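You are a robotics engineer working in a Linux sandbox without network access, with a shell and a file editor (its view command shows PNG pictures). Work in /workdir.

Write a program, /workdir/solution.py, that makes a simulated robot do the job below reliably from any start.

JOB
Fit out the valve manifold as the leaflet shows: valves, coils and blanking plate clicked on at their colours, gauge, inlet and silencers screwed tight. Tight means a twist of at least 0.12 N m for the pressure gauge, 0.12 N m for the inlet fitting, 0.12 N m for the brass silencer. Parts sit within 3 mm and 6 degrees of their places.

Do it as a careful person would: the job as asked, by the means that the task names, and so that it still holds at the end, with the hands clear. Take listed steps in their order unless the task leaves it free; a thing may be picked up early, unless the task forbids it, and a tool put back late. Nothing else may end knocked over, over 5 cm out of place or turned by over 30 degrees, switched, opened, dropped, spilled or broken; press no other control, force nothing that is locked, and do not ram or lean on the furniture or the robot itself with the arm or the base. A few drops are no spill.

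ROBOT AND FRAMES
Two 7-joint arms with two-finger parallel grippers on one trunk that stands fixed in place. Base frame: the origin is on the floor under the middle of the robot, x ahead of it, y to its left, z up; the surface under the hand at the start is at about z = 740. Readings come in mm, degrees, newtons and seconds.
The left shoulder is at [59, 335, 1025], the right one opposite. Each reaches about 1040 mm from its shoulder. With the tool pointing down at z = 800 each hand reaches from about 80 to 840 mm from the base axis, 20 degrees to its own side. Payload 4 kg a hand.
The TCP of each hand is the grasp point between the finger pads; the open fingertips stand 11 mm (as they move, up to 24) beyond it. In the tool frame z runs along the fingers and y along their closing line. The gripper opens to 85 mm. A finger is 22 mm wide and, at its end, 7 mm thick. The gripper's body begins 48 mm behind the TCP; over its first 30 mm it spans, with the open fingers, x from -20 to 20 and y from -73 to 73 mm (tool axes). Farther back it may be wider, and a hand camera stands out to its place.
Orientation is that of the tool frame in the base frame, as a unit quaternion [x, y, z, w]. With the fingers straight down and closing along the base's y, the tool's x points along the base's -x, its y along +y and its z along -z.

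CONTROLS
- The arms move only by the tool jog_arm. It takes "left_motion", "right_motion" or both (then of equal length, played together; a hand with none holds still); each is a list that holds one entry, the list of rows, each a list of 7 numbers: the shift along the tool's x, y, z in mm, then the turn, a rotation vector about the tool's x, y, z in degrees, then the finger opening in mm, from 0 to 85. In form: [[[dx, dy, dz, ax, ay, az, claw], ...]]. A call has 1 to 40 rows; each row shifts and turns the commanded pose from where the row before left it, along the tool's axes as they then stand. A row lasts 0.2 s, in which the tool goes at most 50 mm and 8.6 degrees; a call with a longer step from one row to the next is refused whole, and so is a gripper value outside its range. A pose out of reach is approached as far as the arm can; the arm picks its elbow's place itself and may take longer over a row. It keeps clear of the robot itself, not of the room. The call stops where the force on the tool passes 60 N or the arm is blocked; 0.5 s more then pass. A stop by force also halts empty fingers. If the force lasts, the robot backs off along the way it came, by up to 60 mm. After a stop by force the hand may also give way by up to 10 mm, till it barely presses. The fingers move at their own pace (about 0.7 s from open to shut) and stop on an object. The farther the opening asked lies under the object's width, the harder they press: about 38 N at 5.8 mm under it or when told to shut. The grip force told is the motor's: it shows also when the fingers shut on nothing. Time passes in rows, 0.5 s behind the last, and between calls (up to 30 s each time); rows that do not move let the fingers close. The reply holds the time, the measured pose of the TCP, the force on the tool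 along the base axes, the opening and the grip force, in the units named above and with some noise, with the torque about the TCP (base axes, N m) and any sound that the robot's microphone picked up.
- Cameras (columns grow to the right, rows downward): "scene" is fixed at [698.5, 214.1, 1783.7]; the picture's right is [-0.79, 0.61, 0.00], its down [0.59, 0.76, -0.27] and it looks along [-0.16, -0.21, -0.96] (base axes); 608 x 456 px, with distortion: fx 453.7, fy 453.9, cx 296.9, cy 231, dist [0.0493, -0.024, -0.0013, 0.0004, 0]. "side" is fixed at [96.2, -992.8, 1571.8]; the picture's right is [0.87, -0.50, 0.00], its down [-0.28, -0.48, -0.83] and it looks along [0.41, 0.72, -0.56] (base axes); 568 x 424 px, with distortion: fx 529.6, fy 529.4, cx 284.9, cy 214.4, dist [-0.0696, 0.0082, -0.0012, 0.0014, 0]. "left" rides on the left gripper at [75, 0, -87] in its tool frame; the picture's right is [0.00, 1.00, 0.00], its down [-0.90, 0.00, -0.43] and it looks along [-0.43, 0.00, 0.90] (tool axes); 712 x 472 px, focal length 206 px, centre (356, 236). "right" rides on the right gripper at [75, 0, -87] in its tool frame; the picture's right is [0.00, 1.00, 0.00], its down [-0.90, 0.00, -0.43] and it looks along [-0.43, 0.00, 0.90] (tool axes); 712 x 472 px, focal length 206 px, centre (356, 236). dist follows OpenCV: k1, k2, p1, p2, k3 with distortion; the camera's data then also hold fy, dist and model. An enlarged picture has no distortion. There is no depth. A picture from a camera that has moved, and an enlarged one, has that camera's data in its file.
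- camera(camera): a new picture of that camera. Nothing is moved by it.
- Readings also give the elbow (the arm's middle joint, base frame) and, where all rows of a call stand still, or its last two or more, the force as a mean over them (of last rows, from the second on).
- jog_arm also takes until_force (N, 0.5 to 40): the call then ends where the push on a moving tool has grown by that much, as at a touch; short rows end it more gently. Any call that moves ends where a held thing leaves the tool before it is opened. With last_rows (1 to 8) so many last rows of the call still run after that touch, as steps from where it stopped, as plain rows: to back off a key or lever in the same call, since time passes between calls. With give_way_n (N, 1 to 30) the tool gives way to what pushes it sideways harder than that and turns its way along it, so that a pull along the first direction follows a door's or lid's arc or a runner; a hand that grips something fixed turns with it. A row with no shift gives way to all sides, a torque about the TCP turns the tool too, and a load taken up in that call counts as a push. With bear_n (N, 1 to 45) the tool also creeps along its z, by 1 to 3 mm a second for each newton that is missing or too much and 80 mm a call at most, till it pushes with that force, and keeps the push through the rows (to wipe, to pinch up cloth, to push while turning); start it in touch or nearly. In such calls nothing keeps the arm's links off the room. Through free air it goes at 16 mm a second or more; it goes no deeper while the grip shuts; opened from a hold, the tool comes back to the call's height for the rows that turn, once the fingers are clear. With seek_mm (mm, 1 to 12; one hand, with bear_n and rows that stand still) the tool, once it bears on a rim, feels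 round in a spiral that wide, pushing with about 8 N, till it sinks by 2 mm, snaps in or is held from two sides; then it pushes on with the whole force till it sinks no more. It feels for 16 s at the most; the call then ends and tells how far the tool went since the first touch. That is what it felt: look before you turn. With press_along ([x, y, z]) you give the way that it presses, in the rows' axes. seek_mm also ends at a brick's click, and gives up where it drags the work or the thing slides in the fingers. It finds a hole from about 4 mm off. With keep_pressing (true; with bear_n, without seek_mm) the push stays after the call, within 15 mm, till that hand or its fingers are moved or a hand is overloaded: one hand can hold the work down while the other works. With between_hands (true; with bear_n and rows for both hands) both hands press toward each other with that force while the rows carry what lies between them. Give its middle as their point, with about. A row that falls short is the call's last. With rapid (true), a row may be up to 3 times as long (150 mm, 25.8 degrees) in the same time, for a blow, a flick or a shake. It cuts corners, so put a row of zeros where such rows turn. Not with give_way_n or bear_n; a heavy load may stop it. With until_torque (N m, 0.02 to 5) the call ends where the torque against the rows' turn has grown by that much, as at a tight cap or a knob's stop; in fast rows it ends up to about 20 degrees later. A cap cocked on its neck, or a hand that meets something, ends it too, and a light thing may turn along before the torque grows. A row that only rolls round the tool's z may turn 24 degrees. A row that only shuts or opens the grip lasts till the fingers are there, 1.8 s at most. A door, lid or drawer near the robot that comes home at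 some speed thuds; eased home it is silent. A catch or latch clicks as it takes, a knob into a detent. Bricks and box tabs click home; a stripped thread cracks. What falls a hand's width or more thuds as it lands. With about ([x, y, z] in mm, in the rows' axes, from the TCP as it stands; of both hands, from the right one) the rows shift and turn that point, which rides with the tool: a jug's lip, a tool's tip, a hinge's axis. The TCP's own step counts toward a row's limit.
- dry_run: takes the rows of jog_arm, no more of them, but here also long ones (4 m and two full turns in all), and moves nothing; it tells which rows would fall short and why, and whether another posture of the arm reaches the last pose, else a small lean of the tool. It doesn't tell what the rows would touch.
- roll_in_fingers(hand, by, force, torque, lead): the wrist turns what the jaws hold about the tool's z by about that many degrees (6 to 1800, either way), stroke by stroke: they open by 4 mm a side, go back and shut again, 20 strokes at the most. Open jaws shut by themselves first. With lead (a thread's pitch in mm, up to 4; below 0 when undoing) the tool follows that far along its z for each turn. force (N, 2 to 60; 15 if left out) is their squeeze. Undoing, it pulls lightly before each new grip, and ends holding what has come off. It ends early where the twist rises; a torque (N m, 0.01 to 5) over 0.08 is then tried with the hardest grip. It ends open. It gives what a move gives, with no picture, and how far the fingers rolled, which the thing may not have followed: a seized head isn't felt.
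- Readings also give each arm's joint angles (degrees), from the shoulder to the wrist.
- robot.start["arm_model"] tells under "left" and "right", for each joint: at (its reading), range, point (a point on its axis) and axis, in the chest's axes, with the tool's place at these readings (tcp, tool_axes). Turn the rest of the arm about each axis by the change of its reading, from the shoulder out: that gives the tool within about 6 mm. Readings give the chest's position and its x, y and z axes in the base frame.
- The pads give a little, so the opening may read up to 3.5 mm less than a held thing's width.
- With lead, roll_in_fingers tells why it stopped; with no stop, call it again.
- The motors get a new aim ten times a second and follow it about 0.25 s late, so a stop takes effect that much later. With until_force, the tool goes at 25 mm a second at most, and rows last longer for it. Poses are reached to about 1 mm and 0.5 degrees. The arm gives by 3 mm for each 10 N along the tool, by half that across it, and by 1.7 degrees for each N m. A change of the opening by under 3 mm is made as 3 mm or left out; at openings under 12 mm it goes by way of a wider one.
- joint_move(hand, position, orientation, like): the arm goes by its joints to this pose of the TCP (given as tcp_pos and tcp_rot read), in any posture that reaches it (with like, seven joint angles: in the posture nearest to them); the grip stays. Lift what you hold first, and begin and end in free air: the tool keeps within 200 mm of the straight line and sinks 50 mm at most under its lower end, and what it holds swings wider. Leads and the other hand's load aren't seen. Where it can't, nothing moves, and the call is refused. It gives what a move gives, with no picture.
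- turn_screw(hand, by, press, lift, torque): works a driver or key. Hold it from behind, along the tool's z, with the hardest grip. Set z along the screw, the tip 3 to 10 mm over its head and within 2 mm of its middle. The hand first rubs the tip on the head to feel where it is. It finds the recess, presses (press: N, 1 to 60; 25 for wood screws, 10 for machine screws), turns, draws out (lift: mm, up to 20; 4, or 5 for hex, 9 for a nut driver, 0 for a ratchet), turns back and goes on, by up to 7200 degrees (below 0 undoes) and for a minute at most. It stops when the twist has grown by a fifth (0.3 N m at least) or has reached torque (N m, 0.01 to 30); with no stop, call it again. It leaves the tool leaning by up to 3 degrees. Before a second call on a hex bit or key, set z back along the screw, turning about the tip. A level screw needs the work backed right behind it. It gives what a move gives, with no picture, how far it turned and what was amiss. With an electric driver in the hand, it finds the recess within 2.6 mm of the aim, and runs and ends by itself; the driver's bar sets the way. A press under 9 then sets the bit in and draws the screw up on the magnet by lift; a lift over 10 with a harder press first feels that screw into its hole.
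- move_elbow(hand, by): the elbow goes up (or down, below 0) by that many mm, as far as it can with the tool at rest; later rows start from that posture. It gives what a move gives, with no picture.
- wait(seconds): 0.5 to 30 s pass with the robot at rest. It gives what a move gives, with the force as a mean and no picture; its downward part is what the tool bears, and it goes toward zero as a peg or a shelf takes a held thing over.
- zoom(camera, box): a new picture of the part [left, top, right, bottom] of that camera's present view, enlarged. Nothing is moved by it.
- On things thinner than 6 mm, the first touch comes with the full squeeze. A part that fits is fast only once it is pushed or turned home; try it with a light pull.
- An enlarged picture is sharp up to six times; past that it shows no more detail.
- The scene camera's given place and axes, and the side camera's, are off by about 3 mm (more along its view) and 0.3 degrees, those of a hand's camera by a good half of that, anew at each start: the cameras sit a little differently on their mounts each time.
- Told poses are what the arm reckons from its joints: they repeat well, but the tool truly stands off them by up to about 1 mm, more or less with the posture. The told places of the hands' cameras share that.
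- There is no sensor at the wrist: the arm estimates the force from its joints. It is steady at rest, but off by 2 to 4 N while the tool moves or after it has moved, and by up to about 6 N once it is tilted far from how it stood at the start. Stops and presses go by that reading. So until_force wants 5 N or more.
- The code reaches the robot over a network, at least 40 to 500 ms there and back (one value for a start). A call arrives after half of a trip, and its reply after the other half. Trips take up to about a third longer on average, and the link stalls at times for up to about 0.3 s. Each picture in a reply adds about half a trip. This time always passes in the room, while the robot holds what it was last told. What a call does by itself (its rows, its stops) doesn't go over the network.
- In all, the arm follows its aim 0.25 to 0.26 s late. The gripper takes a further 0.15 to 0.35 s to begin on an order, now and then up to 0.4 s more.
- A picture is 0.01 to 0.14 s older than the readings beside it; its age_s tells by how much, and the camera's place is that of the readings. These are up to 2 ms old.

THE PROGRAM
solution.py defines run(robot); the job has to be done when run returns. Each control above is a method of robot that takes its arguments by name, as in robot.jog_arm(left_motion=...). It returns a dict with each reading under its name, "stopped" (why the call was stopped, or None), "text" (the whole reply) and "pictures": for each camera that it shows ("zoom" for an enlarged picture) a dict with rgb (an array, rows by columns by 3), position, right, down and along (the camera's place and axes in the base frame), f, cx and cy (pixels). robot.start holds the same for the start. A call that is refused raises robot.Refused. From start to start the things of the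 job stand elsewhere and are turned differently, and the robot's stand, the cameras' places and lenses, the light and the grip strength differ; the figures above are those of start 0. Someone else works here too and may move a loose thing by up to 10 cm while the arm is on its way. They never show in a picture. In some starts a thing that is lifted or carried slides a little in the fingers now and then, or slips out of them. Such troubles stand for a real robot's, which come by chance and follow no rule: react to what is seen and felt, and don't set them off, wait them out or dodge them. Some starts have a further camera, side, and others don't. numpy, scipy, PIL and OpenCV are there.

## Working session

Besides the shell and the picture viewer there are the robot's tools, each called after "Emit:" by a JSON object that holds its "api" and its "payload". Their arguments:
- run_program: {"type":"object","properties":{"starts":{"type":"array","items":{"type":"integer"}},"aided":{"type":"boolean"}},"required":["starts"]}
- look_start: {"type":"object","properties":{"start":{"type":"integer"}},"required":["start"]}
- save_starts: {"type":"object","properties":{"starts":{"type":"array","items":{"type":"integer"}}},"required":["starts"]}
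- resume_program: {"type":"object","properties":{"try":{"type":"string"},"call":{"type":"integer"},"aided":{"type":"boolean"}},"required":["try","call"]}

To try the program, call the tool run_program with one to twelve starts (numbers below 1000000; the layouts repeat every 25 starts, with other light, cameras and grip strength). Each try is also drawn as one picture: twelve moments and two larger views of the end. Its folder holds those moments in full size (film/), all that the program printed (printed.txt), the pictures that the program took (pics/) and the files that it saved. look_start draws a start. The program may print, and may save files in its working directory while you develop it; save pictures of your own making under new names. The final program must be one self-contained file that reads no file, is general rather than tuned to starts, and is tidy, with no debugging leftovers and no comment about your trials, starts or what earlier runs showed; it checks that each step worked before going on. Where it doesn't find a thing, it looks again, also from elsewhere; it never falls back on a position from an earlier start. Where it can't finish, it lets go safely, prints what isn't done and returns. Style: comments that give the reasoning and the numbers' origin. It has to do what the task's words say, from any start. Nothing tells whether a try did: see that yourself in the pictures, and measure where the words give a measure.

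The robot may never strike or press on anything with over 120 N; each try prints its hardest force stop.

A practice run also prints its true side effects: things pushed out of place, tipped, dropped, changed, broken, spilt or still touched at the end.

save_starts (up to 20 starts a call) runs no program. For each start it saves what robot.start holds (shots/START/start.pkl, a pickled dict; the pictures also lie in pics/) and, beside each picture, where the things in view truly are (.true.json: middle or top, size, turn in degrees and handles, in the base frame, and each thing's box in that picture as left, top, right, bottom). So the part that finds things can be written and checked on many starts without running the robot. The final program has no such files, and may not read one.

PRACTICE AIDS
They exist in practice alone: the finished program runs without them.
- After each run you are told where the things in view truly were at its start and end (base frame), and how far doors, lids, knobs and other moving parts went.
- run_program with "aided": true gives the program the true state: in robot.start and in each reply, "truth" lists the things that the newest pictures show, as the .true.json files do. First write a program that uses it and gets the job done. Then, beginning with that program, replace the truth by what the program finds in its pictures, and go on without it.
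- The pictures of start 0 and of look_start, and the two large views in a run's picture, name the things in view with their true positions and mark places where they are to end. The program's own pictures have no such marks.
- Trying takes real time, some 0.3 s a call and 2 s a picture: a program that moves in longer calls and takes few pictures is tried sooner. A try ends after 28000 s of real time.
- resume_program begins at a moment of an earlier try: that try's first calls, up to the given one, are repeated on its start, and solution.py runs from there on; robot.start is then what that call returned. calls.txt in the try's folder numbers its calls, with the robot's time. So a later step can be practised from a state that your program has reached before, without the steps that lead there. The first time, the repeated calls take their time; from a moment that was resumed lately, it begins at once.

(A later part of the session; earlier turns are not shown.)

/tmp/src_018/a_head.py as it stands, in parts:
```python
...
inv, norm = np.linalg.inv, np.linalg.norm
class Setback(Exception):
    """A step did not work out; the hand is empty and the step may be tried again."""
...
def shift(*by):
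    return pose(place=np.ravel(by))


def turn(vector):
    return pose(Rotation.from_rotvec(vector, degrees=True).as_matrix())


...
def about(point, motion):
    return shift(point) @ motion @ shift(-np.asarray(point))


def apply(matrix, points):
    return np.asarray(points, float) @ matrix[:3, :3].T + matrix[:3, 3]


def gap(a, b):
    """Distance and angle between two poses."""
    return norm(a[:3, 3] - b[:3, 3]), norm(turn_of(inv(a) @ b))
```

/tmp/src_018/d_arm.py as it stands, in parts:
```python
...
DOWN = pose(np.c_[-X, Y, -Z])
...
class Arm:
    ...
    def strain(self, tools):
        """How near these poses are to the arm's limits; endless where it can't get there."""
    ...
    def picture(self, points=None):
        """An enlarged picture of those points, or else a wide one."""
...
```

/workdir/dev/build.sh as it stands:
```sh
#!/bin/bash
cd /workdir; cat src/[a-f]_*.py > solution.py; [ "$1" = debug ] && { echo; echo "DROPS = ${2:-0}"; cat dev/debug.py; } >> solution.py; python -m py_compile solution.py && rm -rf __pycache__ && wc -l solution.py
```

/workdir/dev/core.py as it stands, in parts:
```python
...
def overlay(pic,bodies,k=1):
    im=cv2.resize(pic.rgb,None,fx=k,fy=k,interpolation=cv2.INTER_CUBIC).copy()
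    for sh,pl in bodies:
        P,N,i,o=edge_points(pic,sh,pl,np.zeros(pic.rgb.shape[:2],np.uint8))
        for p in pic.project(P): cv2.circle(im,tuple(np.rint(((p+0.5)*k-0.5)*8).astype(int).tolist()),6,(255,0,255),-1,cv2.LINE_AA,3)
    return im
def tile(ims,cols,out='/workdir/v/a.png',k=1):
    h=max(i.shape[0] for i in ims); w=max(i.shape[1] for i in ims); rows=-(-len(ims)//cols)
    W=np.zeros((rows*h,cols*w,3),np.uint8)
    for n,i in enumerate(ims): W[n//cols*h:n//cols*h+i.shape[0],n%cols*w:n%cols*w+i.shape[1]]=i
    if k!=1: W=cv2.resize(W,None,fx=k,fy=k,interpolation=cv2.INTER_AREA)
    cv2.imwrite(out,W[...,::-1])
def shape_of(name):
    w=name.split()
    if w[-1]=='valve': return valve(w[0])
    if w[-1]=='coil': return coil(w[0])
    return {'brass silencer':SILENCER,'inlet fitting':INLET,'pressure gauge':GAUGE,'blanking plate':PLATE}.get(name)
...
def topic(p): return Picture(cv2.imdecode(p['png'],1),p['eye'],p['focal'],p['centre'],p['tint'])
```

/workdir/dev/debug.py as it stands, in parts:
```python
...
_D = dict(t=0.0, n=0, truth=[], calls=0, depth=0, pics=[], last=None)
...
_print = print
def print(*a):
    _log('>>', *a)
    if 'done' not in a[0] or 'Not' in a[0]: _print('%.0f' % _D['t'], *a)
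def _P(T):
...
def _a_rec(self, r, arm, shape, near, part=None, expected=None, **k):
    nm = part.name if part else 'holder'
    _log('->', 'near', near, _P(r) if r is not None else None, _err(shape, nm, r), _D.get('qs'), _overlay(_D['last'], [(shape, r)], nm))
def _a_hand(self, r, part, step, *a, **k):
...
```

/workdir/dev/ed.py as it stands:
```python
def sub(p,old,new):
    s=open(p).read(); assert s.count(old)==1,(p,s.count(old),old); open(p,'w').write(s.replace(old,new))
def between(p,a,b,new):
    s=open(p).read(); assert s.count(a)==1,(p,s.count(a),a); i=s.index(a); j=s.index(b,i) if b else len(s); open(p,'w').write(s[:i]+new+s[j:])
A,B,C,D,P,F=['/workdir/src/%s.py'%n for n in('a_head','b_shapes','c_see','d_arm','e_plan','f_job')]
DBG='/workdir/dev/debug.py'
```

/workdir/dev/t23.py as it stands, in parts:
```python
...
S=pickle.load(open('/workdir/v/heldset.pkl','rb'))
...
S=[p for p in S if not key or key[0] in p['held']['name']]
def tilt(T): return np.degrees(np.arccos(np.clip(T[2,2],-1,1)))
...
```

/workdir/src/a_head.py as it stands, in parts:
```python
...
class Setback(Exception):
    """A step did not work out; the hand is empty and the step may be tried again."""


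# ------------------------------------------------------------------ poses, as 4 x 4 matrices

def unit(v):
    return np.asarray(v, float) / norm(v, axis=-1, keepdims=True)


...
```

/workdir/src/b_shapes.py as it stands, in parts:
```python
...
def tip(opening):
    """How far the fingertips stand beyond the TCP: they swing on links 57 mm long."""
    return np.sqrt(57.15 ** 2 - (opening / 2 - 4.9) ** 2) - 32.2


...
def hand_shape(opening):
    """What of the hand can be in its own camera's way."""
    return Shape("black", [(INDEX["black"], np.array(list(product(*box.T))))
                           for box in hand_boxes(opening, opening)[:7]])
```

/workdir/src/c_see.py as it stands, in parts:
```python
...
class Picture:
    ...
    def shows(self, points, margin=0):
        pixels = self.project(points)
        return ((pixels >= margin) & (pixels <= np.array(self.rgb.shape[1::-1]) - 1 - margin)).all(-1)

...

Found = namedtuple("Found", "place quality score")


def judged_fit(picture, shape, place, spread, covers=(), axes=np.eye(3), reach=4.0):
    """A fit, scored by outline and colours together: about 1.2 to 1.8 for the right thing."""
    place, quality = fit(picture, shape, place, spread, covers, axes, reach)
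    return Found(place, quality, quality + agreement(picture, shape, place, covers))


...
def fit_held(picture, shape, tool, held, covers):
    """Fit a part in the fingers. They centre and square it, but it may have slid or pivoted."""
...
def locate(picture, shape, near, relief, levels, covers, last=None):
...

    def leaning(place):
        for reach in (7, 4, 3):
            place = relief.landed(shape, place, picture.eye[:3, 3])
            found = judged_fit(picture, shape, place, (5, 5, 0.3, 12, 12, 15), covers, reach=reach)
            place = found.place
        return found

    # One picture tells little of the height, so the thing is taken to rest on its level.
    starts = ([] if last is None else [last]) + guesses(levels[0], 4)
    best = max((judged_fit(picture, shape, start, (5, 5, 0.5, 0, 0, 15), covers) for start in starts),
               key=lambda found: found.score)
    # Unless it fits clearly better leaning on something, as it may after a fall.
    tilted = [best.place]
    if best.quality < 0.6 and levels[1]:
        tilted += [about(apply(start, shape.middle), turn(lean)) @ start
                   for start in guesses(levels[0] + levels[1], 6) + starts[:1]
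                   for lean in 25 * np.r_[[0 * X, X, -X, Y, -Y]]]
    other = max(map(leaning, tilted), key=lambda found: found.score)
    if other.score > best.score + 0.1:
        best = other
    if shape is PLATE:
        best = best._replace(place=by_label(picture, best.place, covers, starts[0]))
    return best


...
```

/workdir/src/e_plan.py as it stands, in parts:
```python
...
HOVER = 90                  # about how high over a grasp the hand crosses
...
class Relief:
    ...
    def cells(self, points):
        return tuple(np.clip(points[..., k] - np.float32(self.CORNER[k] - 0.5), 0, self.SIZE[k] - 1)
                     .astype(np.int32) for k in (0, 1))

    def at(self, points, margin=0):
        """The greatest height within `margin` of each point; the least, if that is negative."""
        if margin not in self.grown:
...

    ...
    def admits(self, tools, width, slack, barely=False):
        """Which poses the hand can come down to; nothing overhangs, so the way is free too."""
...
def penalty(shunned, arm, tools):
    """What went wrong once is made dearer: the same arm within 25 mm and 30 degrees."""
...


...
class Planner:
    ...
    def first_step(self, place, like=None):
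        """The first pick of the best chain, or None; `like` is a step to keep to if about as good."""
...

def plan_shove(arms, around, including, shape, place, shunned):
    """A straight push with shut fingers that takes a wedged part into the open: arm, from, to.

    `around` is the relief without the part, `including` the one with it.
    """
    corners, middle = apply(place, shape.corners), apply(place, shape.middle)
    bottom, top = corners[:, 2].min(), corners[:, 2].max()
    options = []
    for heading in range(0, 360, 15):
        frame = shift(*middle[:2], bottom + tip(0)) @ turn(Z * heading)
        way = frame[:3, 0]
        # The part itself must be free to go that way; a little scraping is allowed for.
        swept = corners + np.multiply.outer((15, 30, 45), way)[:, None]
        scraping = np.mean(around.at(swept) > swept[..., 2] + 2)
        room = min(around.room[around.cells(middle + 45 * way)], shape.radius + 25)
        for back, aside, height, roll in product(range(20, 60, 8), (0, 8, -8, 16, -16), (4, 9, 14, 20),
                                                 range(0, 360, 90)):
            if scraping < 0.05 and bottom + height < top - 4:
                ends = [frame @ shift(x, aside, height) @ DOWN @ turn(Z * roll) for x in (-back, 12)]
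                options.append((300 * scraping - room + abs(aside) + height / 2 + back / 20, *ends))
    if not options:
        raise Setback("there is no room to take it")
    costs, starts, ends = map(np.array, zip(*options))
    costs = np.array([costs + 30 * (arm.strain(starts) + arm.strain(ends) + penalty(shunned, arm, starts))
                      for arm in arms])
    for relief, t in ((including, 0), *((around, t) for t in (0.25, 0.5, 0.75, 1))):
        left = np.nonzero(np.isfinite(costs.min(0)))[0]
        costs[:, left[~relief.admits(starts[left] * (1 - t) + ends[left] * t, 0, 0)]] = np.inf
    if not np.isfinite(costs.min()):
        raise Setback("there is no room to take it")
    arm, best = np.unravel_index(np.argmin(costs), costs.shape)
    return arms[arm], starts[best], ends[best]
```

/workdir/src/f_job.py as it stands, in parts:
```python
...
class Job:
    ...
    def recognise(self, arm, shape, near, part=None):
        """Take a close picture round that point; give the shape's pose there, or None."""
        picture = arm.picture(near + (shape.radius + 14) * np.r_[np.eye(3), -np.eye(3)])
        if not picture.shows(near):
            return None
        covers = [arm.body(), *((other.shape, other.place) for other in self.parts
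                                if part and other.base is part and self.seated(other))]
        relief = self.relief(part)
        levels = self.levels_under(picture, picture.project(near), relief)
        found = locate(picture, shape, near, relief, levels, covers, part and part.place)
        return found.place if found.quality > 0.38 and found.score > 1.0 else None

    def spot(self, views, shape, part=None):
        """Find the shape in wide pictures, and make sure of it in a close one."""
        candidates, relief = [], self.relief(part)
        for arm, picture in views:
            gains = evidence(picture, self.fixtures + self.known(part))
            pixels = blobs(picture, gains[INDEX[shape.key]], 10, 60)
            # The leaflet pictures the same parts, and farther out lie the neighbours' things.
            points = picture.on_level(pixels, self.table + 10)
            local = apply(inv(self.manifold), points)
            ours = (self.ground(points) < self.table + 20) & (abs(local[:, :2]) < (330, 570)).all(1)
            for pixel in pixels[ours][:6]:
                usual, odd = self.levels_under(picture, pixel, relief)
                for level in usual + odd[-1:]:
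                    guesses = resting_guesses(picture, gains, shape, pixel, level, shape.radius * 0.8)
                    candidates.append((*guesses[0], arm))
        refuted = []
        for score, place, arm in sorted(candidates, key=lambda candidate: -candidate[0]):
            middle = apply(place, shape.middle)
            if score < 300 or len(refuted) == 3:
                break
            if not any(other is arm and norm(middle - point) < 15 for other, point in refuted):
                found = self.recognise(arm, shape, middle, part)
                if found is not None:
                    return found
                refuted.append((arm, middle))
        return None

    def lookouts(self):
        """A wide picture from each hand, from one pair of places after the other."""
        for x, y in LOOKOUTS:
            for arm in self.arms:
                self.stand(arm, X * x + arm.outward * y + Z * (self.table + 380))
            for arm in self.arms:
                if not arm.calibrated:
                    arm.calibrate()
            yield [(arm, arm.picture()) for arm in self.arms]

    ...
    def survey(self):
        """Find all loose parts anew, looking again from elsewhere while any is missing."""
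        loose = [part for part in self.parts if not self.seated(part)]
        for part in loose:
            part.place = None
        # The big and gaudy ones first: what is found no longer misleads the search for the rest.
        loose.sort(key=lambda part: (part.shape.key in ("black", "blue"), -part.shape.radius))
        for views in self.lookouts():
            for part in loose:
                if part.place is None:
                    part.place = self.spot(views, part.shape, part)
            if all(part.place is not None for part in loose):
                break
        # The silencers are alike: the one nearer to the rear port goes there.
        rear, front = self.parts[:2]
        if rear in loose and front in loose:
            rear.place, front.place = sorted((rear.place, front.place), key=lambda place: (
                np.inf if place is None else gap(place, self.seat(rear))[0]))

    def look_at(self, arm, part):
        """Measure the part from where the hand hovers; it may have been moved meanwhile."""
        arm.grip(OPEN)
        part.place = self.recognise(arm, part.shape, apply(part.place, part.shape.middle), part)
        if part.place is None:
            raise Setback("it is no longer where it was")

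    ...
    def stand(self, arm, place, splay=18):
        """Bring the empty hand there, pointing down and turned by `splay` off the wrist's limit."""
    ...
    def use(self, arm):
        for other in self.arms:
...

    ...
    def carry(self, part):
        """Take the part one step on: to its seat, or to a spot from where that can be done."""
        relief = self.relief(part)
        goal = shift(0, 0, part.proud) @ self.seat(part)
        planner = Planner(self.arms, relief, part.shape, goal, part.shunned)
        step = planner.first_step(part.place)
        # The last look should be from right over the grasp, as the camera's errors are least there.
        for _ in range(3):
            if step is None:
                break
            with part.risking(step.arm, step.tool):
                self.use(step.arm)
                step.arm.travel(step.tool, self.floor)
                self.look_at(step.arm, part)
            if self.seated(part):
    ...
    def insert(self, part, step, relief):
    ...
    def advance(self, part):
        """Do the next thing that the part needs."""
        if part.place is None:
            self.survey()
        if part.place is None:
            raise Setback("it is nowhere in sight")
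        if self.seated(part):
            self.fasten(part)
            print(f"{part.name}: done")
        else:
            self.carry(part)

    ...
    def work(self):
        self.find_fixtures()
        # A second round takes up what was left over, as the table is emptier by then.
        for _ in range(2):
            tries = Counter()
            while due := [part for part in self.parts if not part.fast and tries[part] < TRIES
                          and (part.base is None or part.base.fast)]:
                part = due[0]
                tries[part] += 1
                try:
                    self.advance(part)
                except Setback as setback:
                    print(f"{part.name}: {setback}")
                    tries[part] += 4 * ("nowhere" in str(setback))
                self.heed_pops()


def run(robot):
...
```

```bash
cd /workdir && cat > /tmp/t.py <<'EOF'
import sys; sys.path.insert(0,'/workdir/dev')
from t23 import *
ims=[]
for i in (96,116,73,20,104,122):
    p=S[i]; L=p['held']; sh=shape_of(L['name']); pic=topic(p); cov=[(hand_shape(p['width']),p['tool'])]; ex=p['tool']@L['held']
    f=judged_fit(pic,sh,ex,(1,.5,1,1,2,1),cov,p['tool'][:3,:3],3); print(i,f[1:],apply(f.place,sh.middle)-p['t']['centre'],apply(ex,sh.middle)-p['t']['centre'],tilt(f.place),L['found'][1:])
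    ims.append(overlay(pic,[(sh,f.place if i in (96,116,73) else L['found'][0])]))
tile(ims,3,k=0.8)
EOF
python /tmp/t.py
```

```text
96 (np.float64(0.7119743876075627), np.float64(1.3864570575117678)) [-0.17 -0.05 -0.49] [-0.5   0.46 -0.8 ] 0.45330141973724125 (np.float64(0.8964095255066049), np.float64(1.6204695244957101))
116 (np.float64(0.7113844794725318), np.float64(1.3991700490598857)) [-0.3  -0.69 -0.81] [ 1.14  1.16 -1.36] 0.8280241559754578 (np.float64(0.8967294473073517), np.float64(1.6257259029767548))
73 (np.float64(0.7189474591156436), np.float64(1.4886561982893376)) [-0.36  0.33 -2.44] [ 0.05  1.11 -2.85] 1.0737447989519455 (np.float64(0.9418870991482785), np.float64(1.733695763947015))
20 (np.float64(0.37259106192066105), np.float64(0.9905472280977724)) [-0.42  1.78 -0.72] [ 0.22  1.81 -0.84] 97.9298804138599 (np.float64(0.4419138376647598), np.float64(1.1042690573857112))
104 (np.float64(0.44458436544649077), np.float64(1.1540935634701273)) [-1.2  -2.09 -4.82] [-0.63 -1.82 -5.25] 97.7186648052214 (np.float64(0.44458436544649077), np.float64(1.1540935634701273))
122 (np.float64(0.7560252806316723), np.float64(1.5696272924881671)) [ 0.9   0.23 -0.09] [-0.56  0.64 -0.12] 0.6799860165321706 (np.float64(0.8326984573361058), np.float64(1.6809715976807742))
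```

View /workdir/v/a.png

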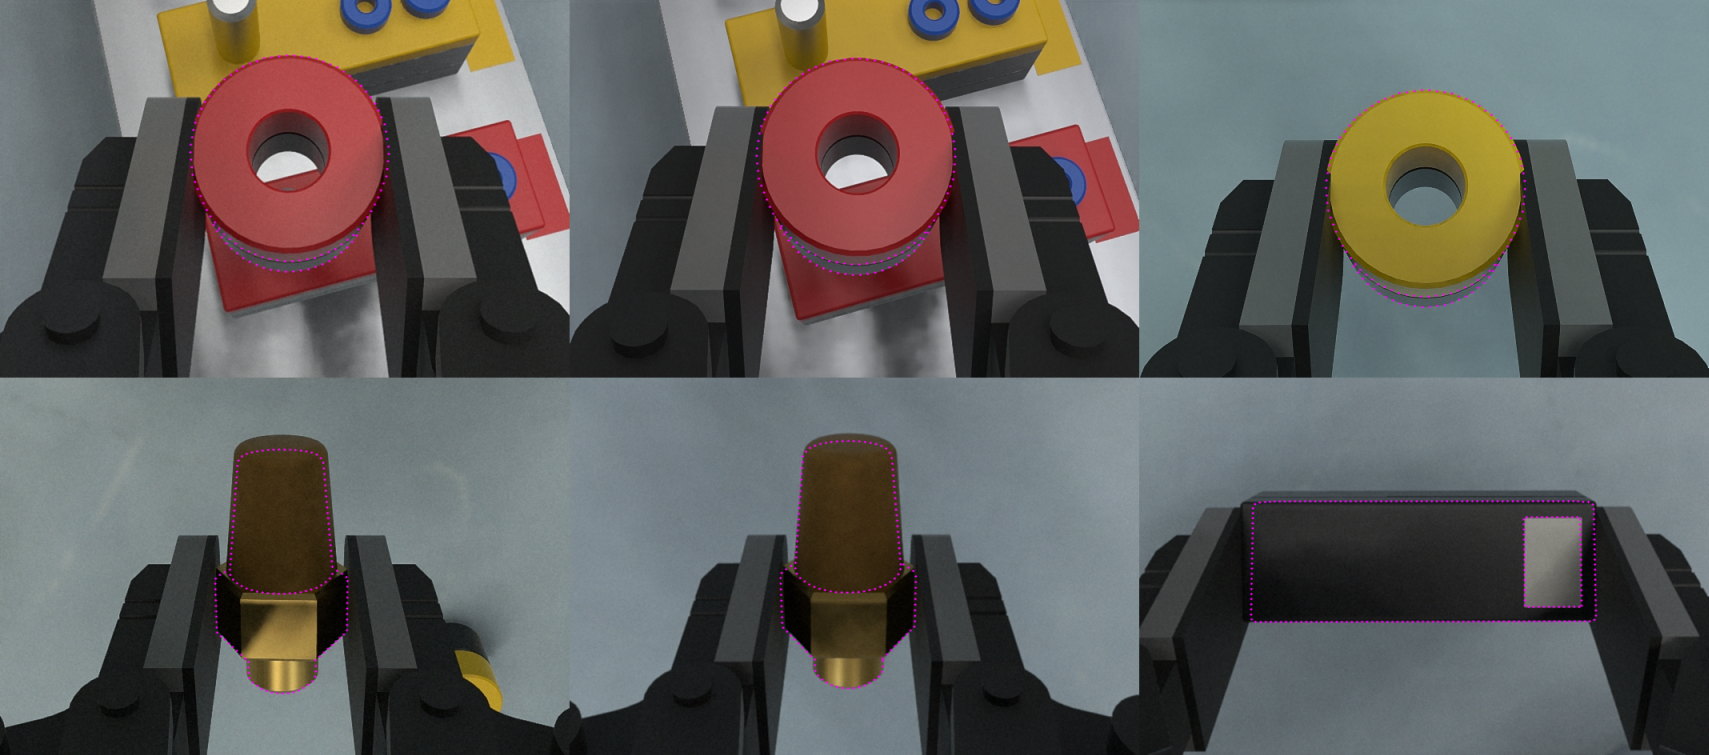

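```bash
cd /workdir && cat > /tmp/e.py <<'EOF'
import sys; sys.path.insert(0,'/workdir/dev')
from ed import *
between(C,'def fit_held(','def blobs','''def fit_held(picture, shape, tool, held, covers):
    """Fit a part in the fingers. They centre and square it, but it may have slid or pivoted."""
    expected = tool @ held

    def attempt(drop, pivot, spread, reach):
        start = shift(0, 0, -drop) @ tool @ about(Z * 10, turn(Y * pivot)) @ held
        return judged_fit(picture, shape, start, spread, covers, tool[:3, :3], reach)

    def worth(found):
        """Mostly it stays as it was taken, so any change has to earn its place."""
        slid = norm(apply(found.place, shape.middle) - apply(expected, shape.middle))
        return found.score - 0.008 * slid - 0.007 * gap(found.place, expected)[1]

    fits = [attempt(0, 0, (1, 0.5, 1, 1, 2, 1), 3)]
    fits += [attempt(drop, 0, (3, 1, 3, 1, 2, 1), 4) for drop in (0, 4, 8)]
    # A face seen at a graze mirrors the table, and a pivot that hides it would win unduly.
    if max(fits, key=worth).quality < 0.62:
        fits += [attempt(drop, pivot, (4, 1, 4, 2, 15, 2), 5) for drop in (0, 5) for pivot in (0, 12, -12)]
    return max(fits, key=worth)


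''')
EOF
python /tmp/e.py; export OMP_NUM_THREADS=1 OPENBLAS_NUM_THREADS=1; time python dev/t23.py; cat dev/t13.py | head -30
```

```text
20 start11 204 brass silencer err 9.0>9.0 tilt 2>2 q 0.44 1.10 > 0.44 1.10 exp tilt 98 true 100
54 start11 955 pressure gauge err 2.0>2.0 tilt 4>4 q 0.58 1.20 > 0.58 1.20 exp tilt 0 true 6
68 start11 1492 red coil err 2.9>1.1 tilt 11>0 q 0.88 1.59 > 0.76 1.43 exp tilt 0 true 0
69 start11 1500 red coil err 3.7>3.7 tilt 11>11 q 0.84 1.62 > 0.84 1.62 exp tilt 0 true 11
70 start11 1508 red coil err 3.0>3.0 tilt 11>11 q 0.84 1.63 > 0.84 1.63 exp tilt 0 true 11
73 start11 1646 yellow coil err 3.6>2.5 tilt 7>1 q 0.94 1.73 > 0.72 1.49 exp tilt 0 true 0
96 start7 818 red coil err 2.1>0.1 tilt 8>0 q 0.90 1.62 > 0.72 1.39 exp tilt 0 true 0
97 start7 827 red coil err 2.8>2.8 tilt 8>8 q 0.89 1.67 > 0.89 1.67 exp tilt 0 true 8
98 start7 836 red coil err 2.5>2.5 tilt 8>8 q 0.88 1.66 > 0.88 1.66 exp tilt 0 true 8
104 start9 155 brass silencer err 5.4>5.4 tilt 1>1 q 0.44 1.15 > 0.44 1.15 exp tilt 98 true 97
106 start9 248 inlet fitting err 2.0>2.0 tilt 5>5 q 0.60 1.39 > 0.60 1.39 exp tilt 0 true 1
116 start9 705 red coil err 3.8>0.7 tilt 14>1 q 0.90 1.63 > 0.73 1.42 exp tilt 0 true 0
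117 start9 714 red coil err 3.7>3.7 tilt 13>13 q 0.81 1.65 > 0.81 1.65 exp tilt 0 true 14
118 start9 722 red coil err 3.9>3.9 tilt 14>14 q 0.81 1.64 > 0.81 1.64 exp tilt 0 true 14
122 start9 999 blanking plate err 5.3>6.3 tilt 7>6 q 0.83 1.68 > 0.82 1.66 exp tilt 0 true 0
125 [1.79 1.73 1.46 1.17]
import sys; sys.path.insert(0,'/workdir/dev')
from core import *
import pickle
rows=pickle.load(open('/workdir/dev/hand.pkl','rb'))
rng=np.random.default_rng(0)
for mode in sys.argv[1:] or ('asis','slid','pivot'):
  E=[]
  for r in rows:
    sh=shape_of('brass silencer' if 'silencer' in r['name'] else r['name']); p=r['pic']; T=p['tool']; pic=topic(p); held=r['held']
    if mode=='slid': held=inv(T)@shift(0,0,rng.uniform(3,8))@T@held
    if mode=='pivot': held=about(Z*10,turn(Y*rng.choice([-1,1])*rng.uniform(6,14)))@held
    cov=[(hand_shape(p['width']),T)]
    f=fit_held(pic,sh,T,held,cov)
    e=apply(f.place,sh.middle)-r['truth']['centre']; dt=np.degrees(np.arccos(np.clip(f.place[2,2],-1,1)))-r['truth']['tilt']
    E.append((norm(e[:2]),abs(e[2]),abs(dt),f.quality,f.score))
    if sh is PLATE and mode=='asis': print('label',r['call'],gap(by_label(pic,f.place,cov,f.place),f.place)[1].round())
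    if (norm(e[:2])>2.9 or abs(e[2])>3.2 or abs(dt)>3.5): print(' ',mode,r['run'][-1],r['call'],r['name'],r['kind'],e.round(1),'dt %.0f q %.2f'%(dt,f.quality))
  e=np.array(E); print(mode,'mean',e.mean(0),'max',e.max(0)[:3],'bad',((e[:,0]>2.9)|(e[:,2]>3.5)).sum(),np.sort(e[:,3])[:3],np.sort(e[:,4])[:3])
real	0m31.182s
user	0m50.879s
sys	0m2.967s
```

```bash
cd /workdir && export OMP_NUM_THREADS=1 OPENBLAS_NUM_THREADS=1; (python dev/t13.py asis slid | grep -v label > /tmp/o1 &  python dev/t13.py pivot > /tmp/o2; wait); cat /tmp/o1 /tmp/o2 | cut -c1-150
```

```text
asis mean [1.12 0.79 0.49 0.68 1.45] max [2.79 2.65 2.28] bad 0 [0.36 0.48 0.49] [0.94 1.12 1.13]
  slid 0 387 inlet fitting final [ 0.2 -1.9  2.3] dt 5 q 0.65
slid mean [1.09 0.68 0.59 0.68 1.45] max [2.54 2.83 5.12] bad 1 [0.37 0.48 0.49] [0.95 1.13 1.13]
  pivot 1 555 green valve stage [-0.   2.5 -1.5] dt 11 q 0.70
  pivot 1 619 blanking plate final [-0.3  0.4  1.3] dt 5 q 0.82
  pivot 0 266 inlet fitting final [-0.5 -2.   0.6] dt 5 q 0.67
  pivot 0 322 inlet fitting final [1.4 0.2 1.8] dt 5 q 0.64
  pivot 0 387 inlet fitting final [ 0.1 -1.7  2.1] dt 5 q 0.65
  pivot 0 450 inlet fitting final [-1.9 -0.1  0. ] dt 12 q 0.57
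  pivot 0 519 red valve stage [-1.2 -2.1 -0.8] dt 6 q 0.74
  pivot 0 681 blanking plate final [-2.2 -2.6 -6.9] dt 8 q 0.65
  pivot 2 229 inlet fitting final [ 0.3  0.3 -0.9] dt 6 q 0.69
  pivot 2 464 blanking plate final [-0.1  2.5  2.9] dt 8 q 0.71
  pivot 3 224 inlet fitting final [-0.2  1.5 -1.5] dt 10 q 0.70
  pivot 8 55 rear silencer stage [-2.3  2.1 -0.3] dt 20 q 0.49
  pivot 8 103 front silencer stage [-4.3  0.8  0.1] dt 1 q 0.48
  pivot 8 227 red valve stage [-1.9  1.2  0.2] dt 5 q 0.70
  pivot 8 354 blanking plate final [-1.4  0.7 -0.6] dt 10 q 0.83
  pivot 8 463 green coil final [-1.3 -0.6  2.8] dt 25 q 0.78
pivot mean [1.34 0.89 2.3  0.67 1.44] max [ 4.38  6.87 25.14] bad 16 [0.37 0.48 0.48] [0.94 1.12 1.15]
```

```bash
cd /workdir && cat > /tmp/e.py <<'EOF'
import sys; sys.path.insert(0,'/workdir/dev')
from ed import *
sub(A,'''may be tried again."""
''','''may be tried again."""
    tries = 1       # how many of a part's tries it uses up


class Impasse(Setback):
    """A setback that another try is unlikely to mend."""
    tries = 5
''')
sub(C,'''Found = namedtuple("Found", "place quality score")
''','''Found = namedtuple("Found", "place quality score")
NOT_FOUND = Found(None, 0.0, 0.0)
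''')
between(P,'def plan_shove(',None,'''def plan_shove(arms, around, including, shape, place, shunned):
    """A straight push with shut fingers that takes a wedged part into the open: arm, from, to.

    `around` is the relief without the part, `including` the one with it.
    """
    points, middle = apply(place, shape.points), apply(place, shape.middle)
    bottom, top = points[:, 2].min(), points[:, 2].max()
    options = []
    for heading in range(0, 360, 15):
        frame = shift(*middle[:2], bottom + tip(0)) @ turn(Z * heading)
        way = frame[:3, 0]
        # The part itself must be free to go that way; a little scraping is allowed for.
        swept = points + np.multiply.outer((15, 30, 45), way)[:, None]
        scraping = np.mean(around.at(swept) > swept[..., 2] + 2)
        room = min(around.room[around.cells(middle + 45 * way)], shape.radius + 25)
        for back, aside, height, roll in product(range(20, 60, 8), (0, 8, -8, 16, -16),
                                                 np.arange(4, top - bottom - 4, 5), range(0, 360, 90)):
            if scraping < 0.05:
                ends = [frame @ shift(x, aside, height) @ DOWN @ turn(Z * roll) for x in (-back, 12)]
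                options.append((600 * scraping - room + abs(aside) + height / 2 + back / 20, *ends))
    if options:
        prices, starts, ends = map(np.array, zip(*options))
        prices = np.array([prices + 30 * (arm.strain(starts) + arm.strain(ends)
                                          + penalty(shunned, arm, starts)) for arm in arms])
        for barely in (False, True):
            costs = prices.copy()
            for relief, t in ((including, 0), *((around, t) for t in (0.25, 0.5, 0.75, 1))):
                left = np.nonzero(np.isfinite(costs.min(0)))[0]
                tools = starts[left] * (1 - t) + ends[left] * t
                costs[:, left[~relief.admits(tools, 0, 0, barely)]] = np.inf
            if np.isfinite(costs.min()):
                arm, best = np.unravel_index(np.argmin(costs), costs.shape)
                return arms[arm], starts[best], ends[best]
    raise Impasse("there is no room to take it")
''')
sub(F,'''give the shape's pose there, or None."""''','''give the shape as found there."""''')
sub(F,'''        if not picture.shows(near):
            return None
''','''        if not picture.shows(near):
            return NOT_FOUND
''')
sub(F,"return found.place if found.quality > 0.38 and found.score > 1.0 else None","return found if found.quality > 0.38 and found.score > 1.0 else NOT_FOUND")
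between(F,"        refuted = []\n","    def lookouts",'''        tried, best = [], NOT_FOUND
        for score, place, arm in sorted(candidates, key=lambda candidate: -candidate[0]):
            middle = apply(place, shape.middle)
            # Another thing of the same colour can score up to 1.35, so a weak find isn't the end.
            if score < 300 or len(tried) == 3 or best.score > 1.45:
                break
            if not any(other is arm and norm(middle - point) < 15 for other, point in tried):
                tried.append((arm, middle))
                best = max(best, self.recognise(arm, shape, middle, part), key=lambda found: found.score)
        return best.place

''')
between(F,"        for part in loose:\n            part.place = None","        # The silencers are alike",'''        # The known, the big and the gaudy first: once placed, they don't mislead the search for the rest.
        missing = sorted(loose, key=lambda part: (
            part.place is None, part.shape.key in ("black", "blue"), -part.shape.radius))
        for views in self.lookouts():
            for part in missing:
                part.place = self.spot(views, part.shape, part)
            missing = [part for part in missing if part.place is None]
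            if not missing:
                break
''')
sub(F,"part.place = self.recognise(arm, part.shape, apply(part.place, part.shape.middle), part)","part.place = self.recognise(arm, part.shape, apply(part.place, part.shape.middle), part).place")
sub(F,'''        step = planner.first_step(part.place)
        # The last look''','''        if np.isinf(planner.finish.min()):
            part.place = None       # so that all is looked over before the next try
            raise Impasse("something lies too near its seat")
        step = planner.first_step(part.place)
        if step is None:
            # From afar it may only seem wedged.
            arm = min(self.arms, key=lambda arm: norm(arm.shoulder - part.place[:3, 3]))
            self.use(arm)
            self.stand(arm, apply(part.place, part.shape.middle) + Z * HOVER)
            self.look_at(arm, part)
            step = planner.first_step(part.place)
        # The last look''')
sub(F,'raise Setback("it is nowhere in sight")','raise Impasse("it is nowhere in sight")')
sub(F,'''                tries[part] += 1
                try:
                    self.advance(part)
                except Setback as setback:
                    print(f"{part.name}: {setback}")
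                    tries[part] += 4 * ("nowhere" in str(setback))
''','''                try:
                    self.advance(part)
                    tries[part] += 1
                except Setback as setback:
                    print(f"{part.name}: {setback}")
                    tries[part] += setback.tries
''')
sub(DBG,'''    nm = part.name if part else 'holder'
''','''    nm = part.name if part else 'holder'; r = r.place
''')
sub(DBG,'''    if 'done' not in a[0] or 'Not' in a[0]: _print('%.0f' % _D['t'], *a)''','''    if ('done' not in a[0] or 'Not' in a[0]) and a != _D.get('said') and 'TEST' not in a[0]: _print('%.0f' % _D['t'], *a)
    _D['said'] = a''')
EOF
python /tmp/e.py; export OMP_NUM_THREADS=1 OPENBLAS_NUM_THREADS=1; time python dev/t22.py; python dev/t20.py | grep -v FALSE
```

```text
rear silencer {'step': 39, 'shove': 1} 0.6s []
front silencer {'step': 40} 0.0s []
inlet fitting {'step': 40} 0.0s []
pressure gauge {'step': 39, 'shove': 1} 0.6s []
red valve {'step': 39, 'shove': 1} 0.9s []
yellow valve {'step': 37, 'shove': 3} 1.0s []
green valve {'shove': 5, 'step': 35} 0.8s []
blanking plate {'step': 31, 'shove': 9} 0.3s []
red coil {'step': 29, 'shove': 11} 0.8s []
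yellow coil {'shove': 9, 'step': 31} 0.6s []
green coil {'step': 34, 'shove': 6} 0.4s []
11 start10 855 green coil  err 34.7 > 34.7 q 0.41 1.17 > 0.42 1.20 tilt 90/86 3.1s
13 start11 35 brass silencer  err 5.4 > 2.1 q 0.83 1.65 > 0.67 1.46 tilt 98/81 0.3s
15 start11 46 brass silencer  err 5.3 > 5.3 q 0.70 1.56 > 0.70 1.56 tilt 98/98 0.4s
16 start11 86 brass silencer  err 5.6 > 2.0 q 0.82 1.63 > 0.69 1.48 tilt 98/81 0.2s
19 start11 131 brass silencer  err 2.4 > 5.9 q 0.73 1.61 > 0.54 1.45 tilt 75/81 4.8s
20 start11 136 brass silencer  err 4.7 > 4.7 q 0.57 1.33 > 0.57 1.33 tilt 79/81 4.4s
22 start11 164 brass silencer  err 4.5 > 4.5 q 0.57 1.30 > 0.57 1.30 tilt 98/97 0.3s
59 start11 1479 inlet fitting  err 6.7 > 28.4 q 0.58 1.37 > 0.52 1.31 tilt 93/90 3.1s
67 start11 1839 pressure gauge  err 1.3 > 5.3 q 0.75 1.67 > 0.53 1.41 tilt 42/43 4.5s
86 start7 749 pressure gauge  err 7.5 > 8.5 q 0.64 1.55 > 0.65 1.56 tilt 129/128 3.1s
88 start7 784 pressure gauge  err 3.2 > 41.2 q 0.66 1.57 > 0.44 1.32 tilt 119/128 4.1s
90 start7 867 pressure gauge  err 3.8 > 41.1 q 0.65 1.55 > 0.44 1.32 tilt 118/128 3.6s
97 start7 1054 pressure gauge  err 1.7 > 8.4 q 0.66 1.57 > 0.66 1.57 tilt 129/128 2.8s
103 start9 146 brass silencer  err 5.7 > 5.7 q 0.73 1.55 > 0.73 1.55 tilt 98/98 0.3s
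116 start9 564 green valve  err 1.8 > 5.3 q 0.71 1.60 > 0.66 1.56 tilt 71/71 9.9s
124 start9 678 red coil  err 4.5 > 7.3 q 0.66 1.49 > 0.51 1.35 tilt 121/122 4.3s
mean err old 3.99 new 3.00; time 1.9 max 17.7
real	0m37.372s
user	1m5.046s
sys	0m2.169s
```

```bash
cd /workdir && cat > /tmp/e.py <<'EOF'
import sys; sys.path.insert(0,'/workdir/dev')
from ed import *
sub(C,'''    # One picture tells little of the height, so''','''    def worth(found):
        """It can't be inside something else, but for a stud in its hole."""
        points = apply(found.place, shape.points)
        return found.score - max(np.mean(relief.at(points, -2) > points[:, 2] + 3) - 0.15, 0)

    # One picture tells little of the height, so''')
sub(C,'''for start in starts),
               key=lambda found: found.score)
    # Unless''','''for start in starts),
               key=worth)
    # Unless''')
sub(C,'''    other = max(map(leaning, tilted), key=lambda found: found.score)
    if other.score > best.score + 0.1:''','''    other = max(map(leaning, tilted), key=worth)
    if worth(other) > worth(best) + 0.1:''')
EOF
python /tmp/e.py; export OMP_NUM_THREADS=1 OPENBLAS_NUM_THREADS=1; python dev/t20.py | grep -v 'FALSE\|silencer'
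```

```text
59 start11 1479 inlet fitting  err 6.7 > 33.3 q 0.58 1.37 > 0.42 1.18 tilt 88/90 4.3s
67 start11 1839 pressure gauge  err 1.3 > 5.3 q 0.75 1.67 > 0.53 1.41 tilt 42/43 5.4s
86 start7 749 pressure gauge  err 7.5 > 50.9 q 0.64 1.55 > 0.40 1.23 tilt 123/128 2.2s
88 start7 784 pressure gauge  err 3.2 > 41.2 q 0.66 1.57 > 0.44 1.32 tilt 119/128 2.2s
90 start7 867 pressure gauge  err 3.8 > 41.1 q 0.65 1.55 > 0.44 1.32 tilt 118/128 2.3s
97 start7 1054 pressure gauge  err 1.7 > 53.4 q 0.66 1.57 > 0.41 1.26 tilt 116/128 2.3s
116 start9 564 green valve  err 1.8 > 5.3 q 0.71 1.60 > 0.66 1.56 tilt 71/71 10.1s
124 start9 678 red coil  err 4.5 > 7.3 q 0.66 1.49 > 0.51 1.35 tilt 121/122 4.5s
mean err old 3.99 new 3.47; time 1.8 max 17.2
```

```bash
cd /workdir && dev/build.sh debug
```

```text
1722 solution.py
```

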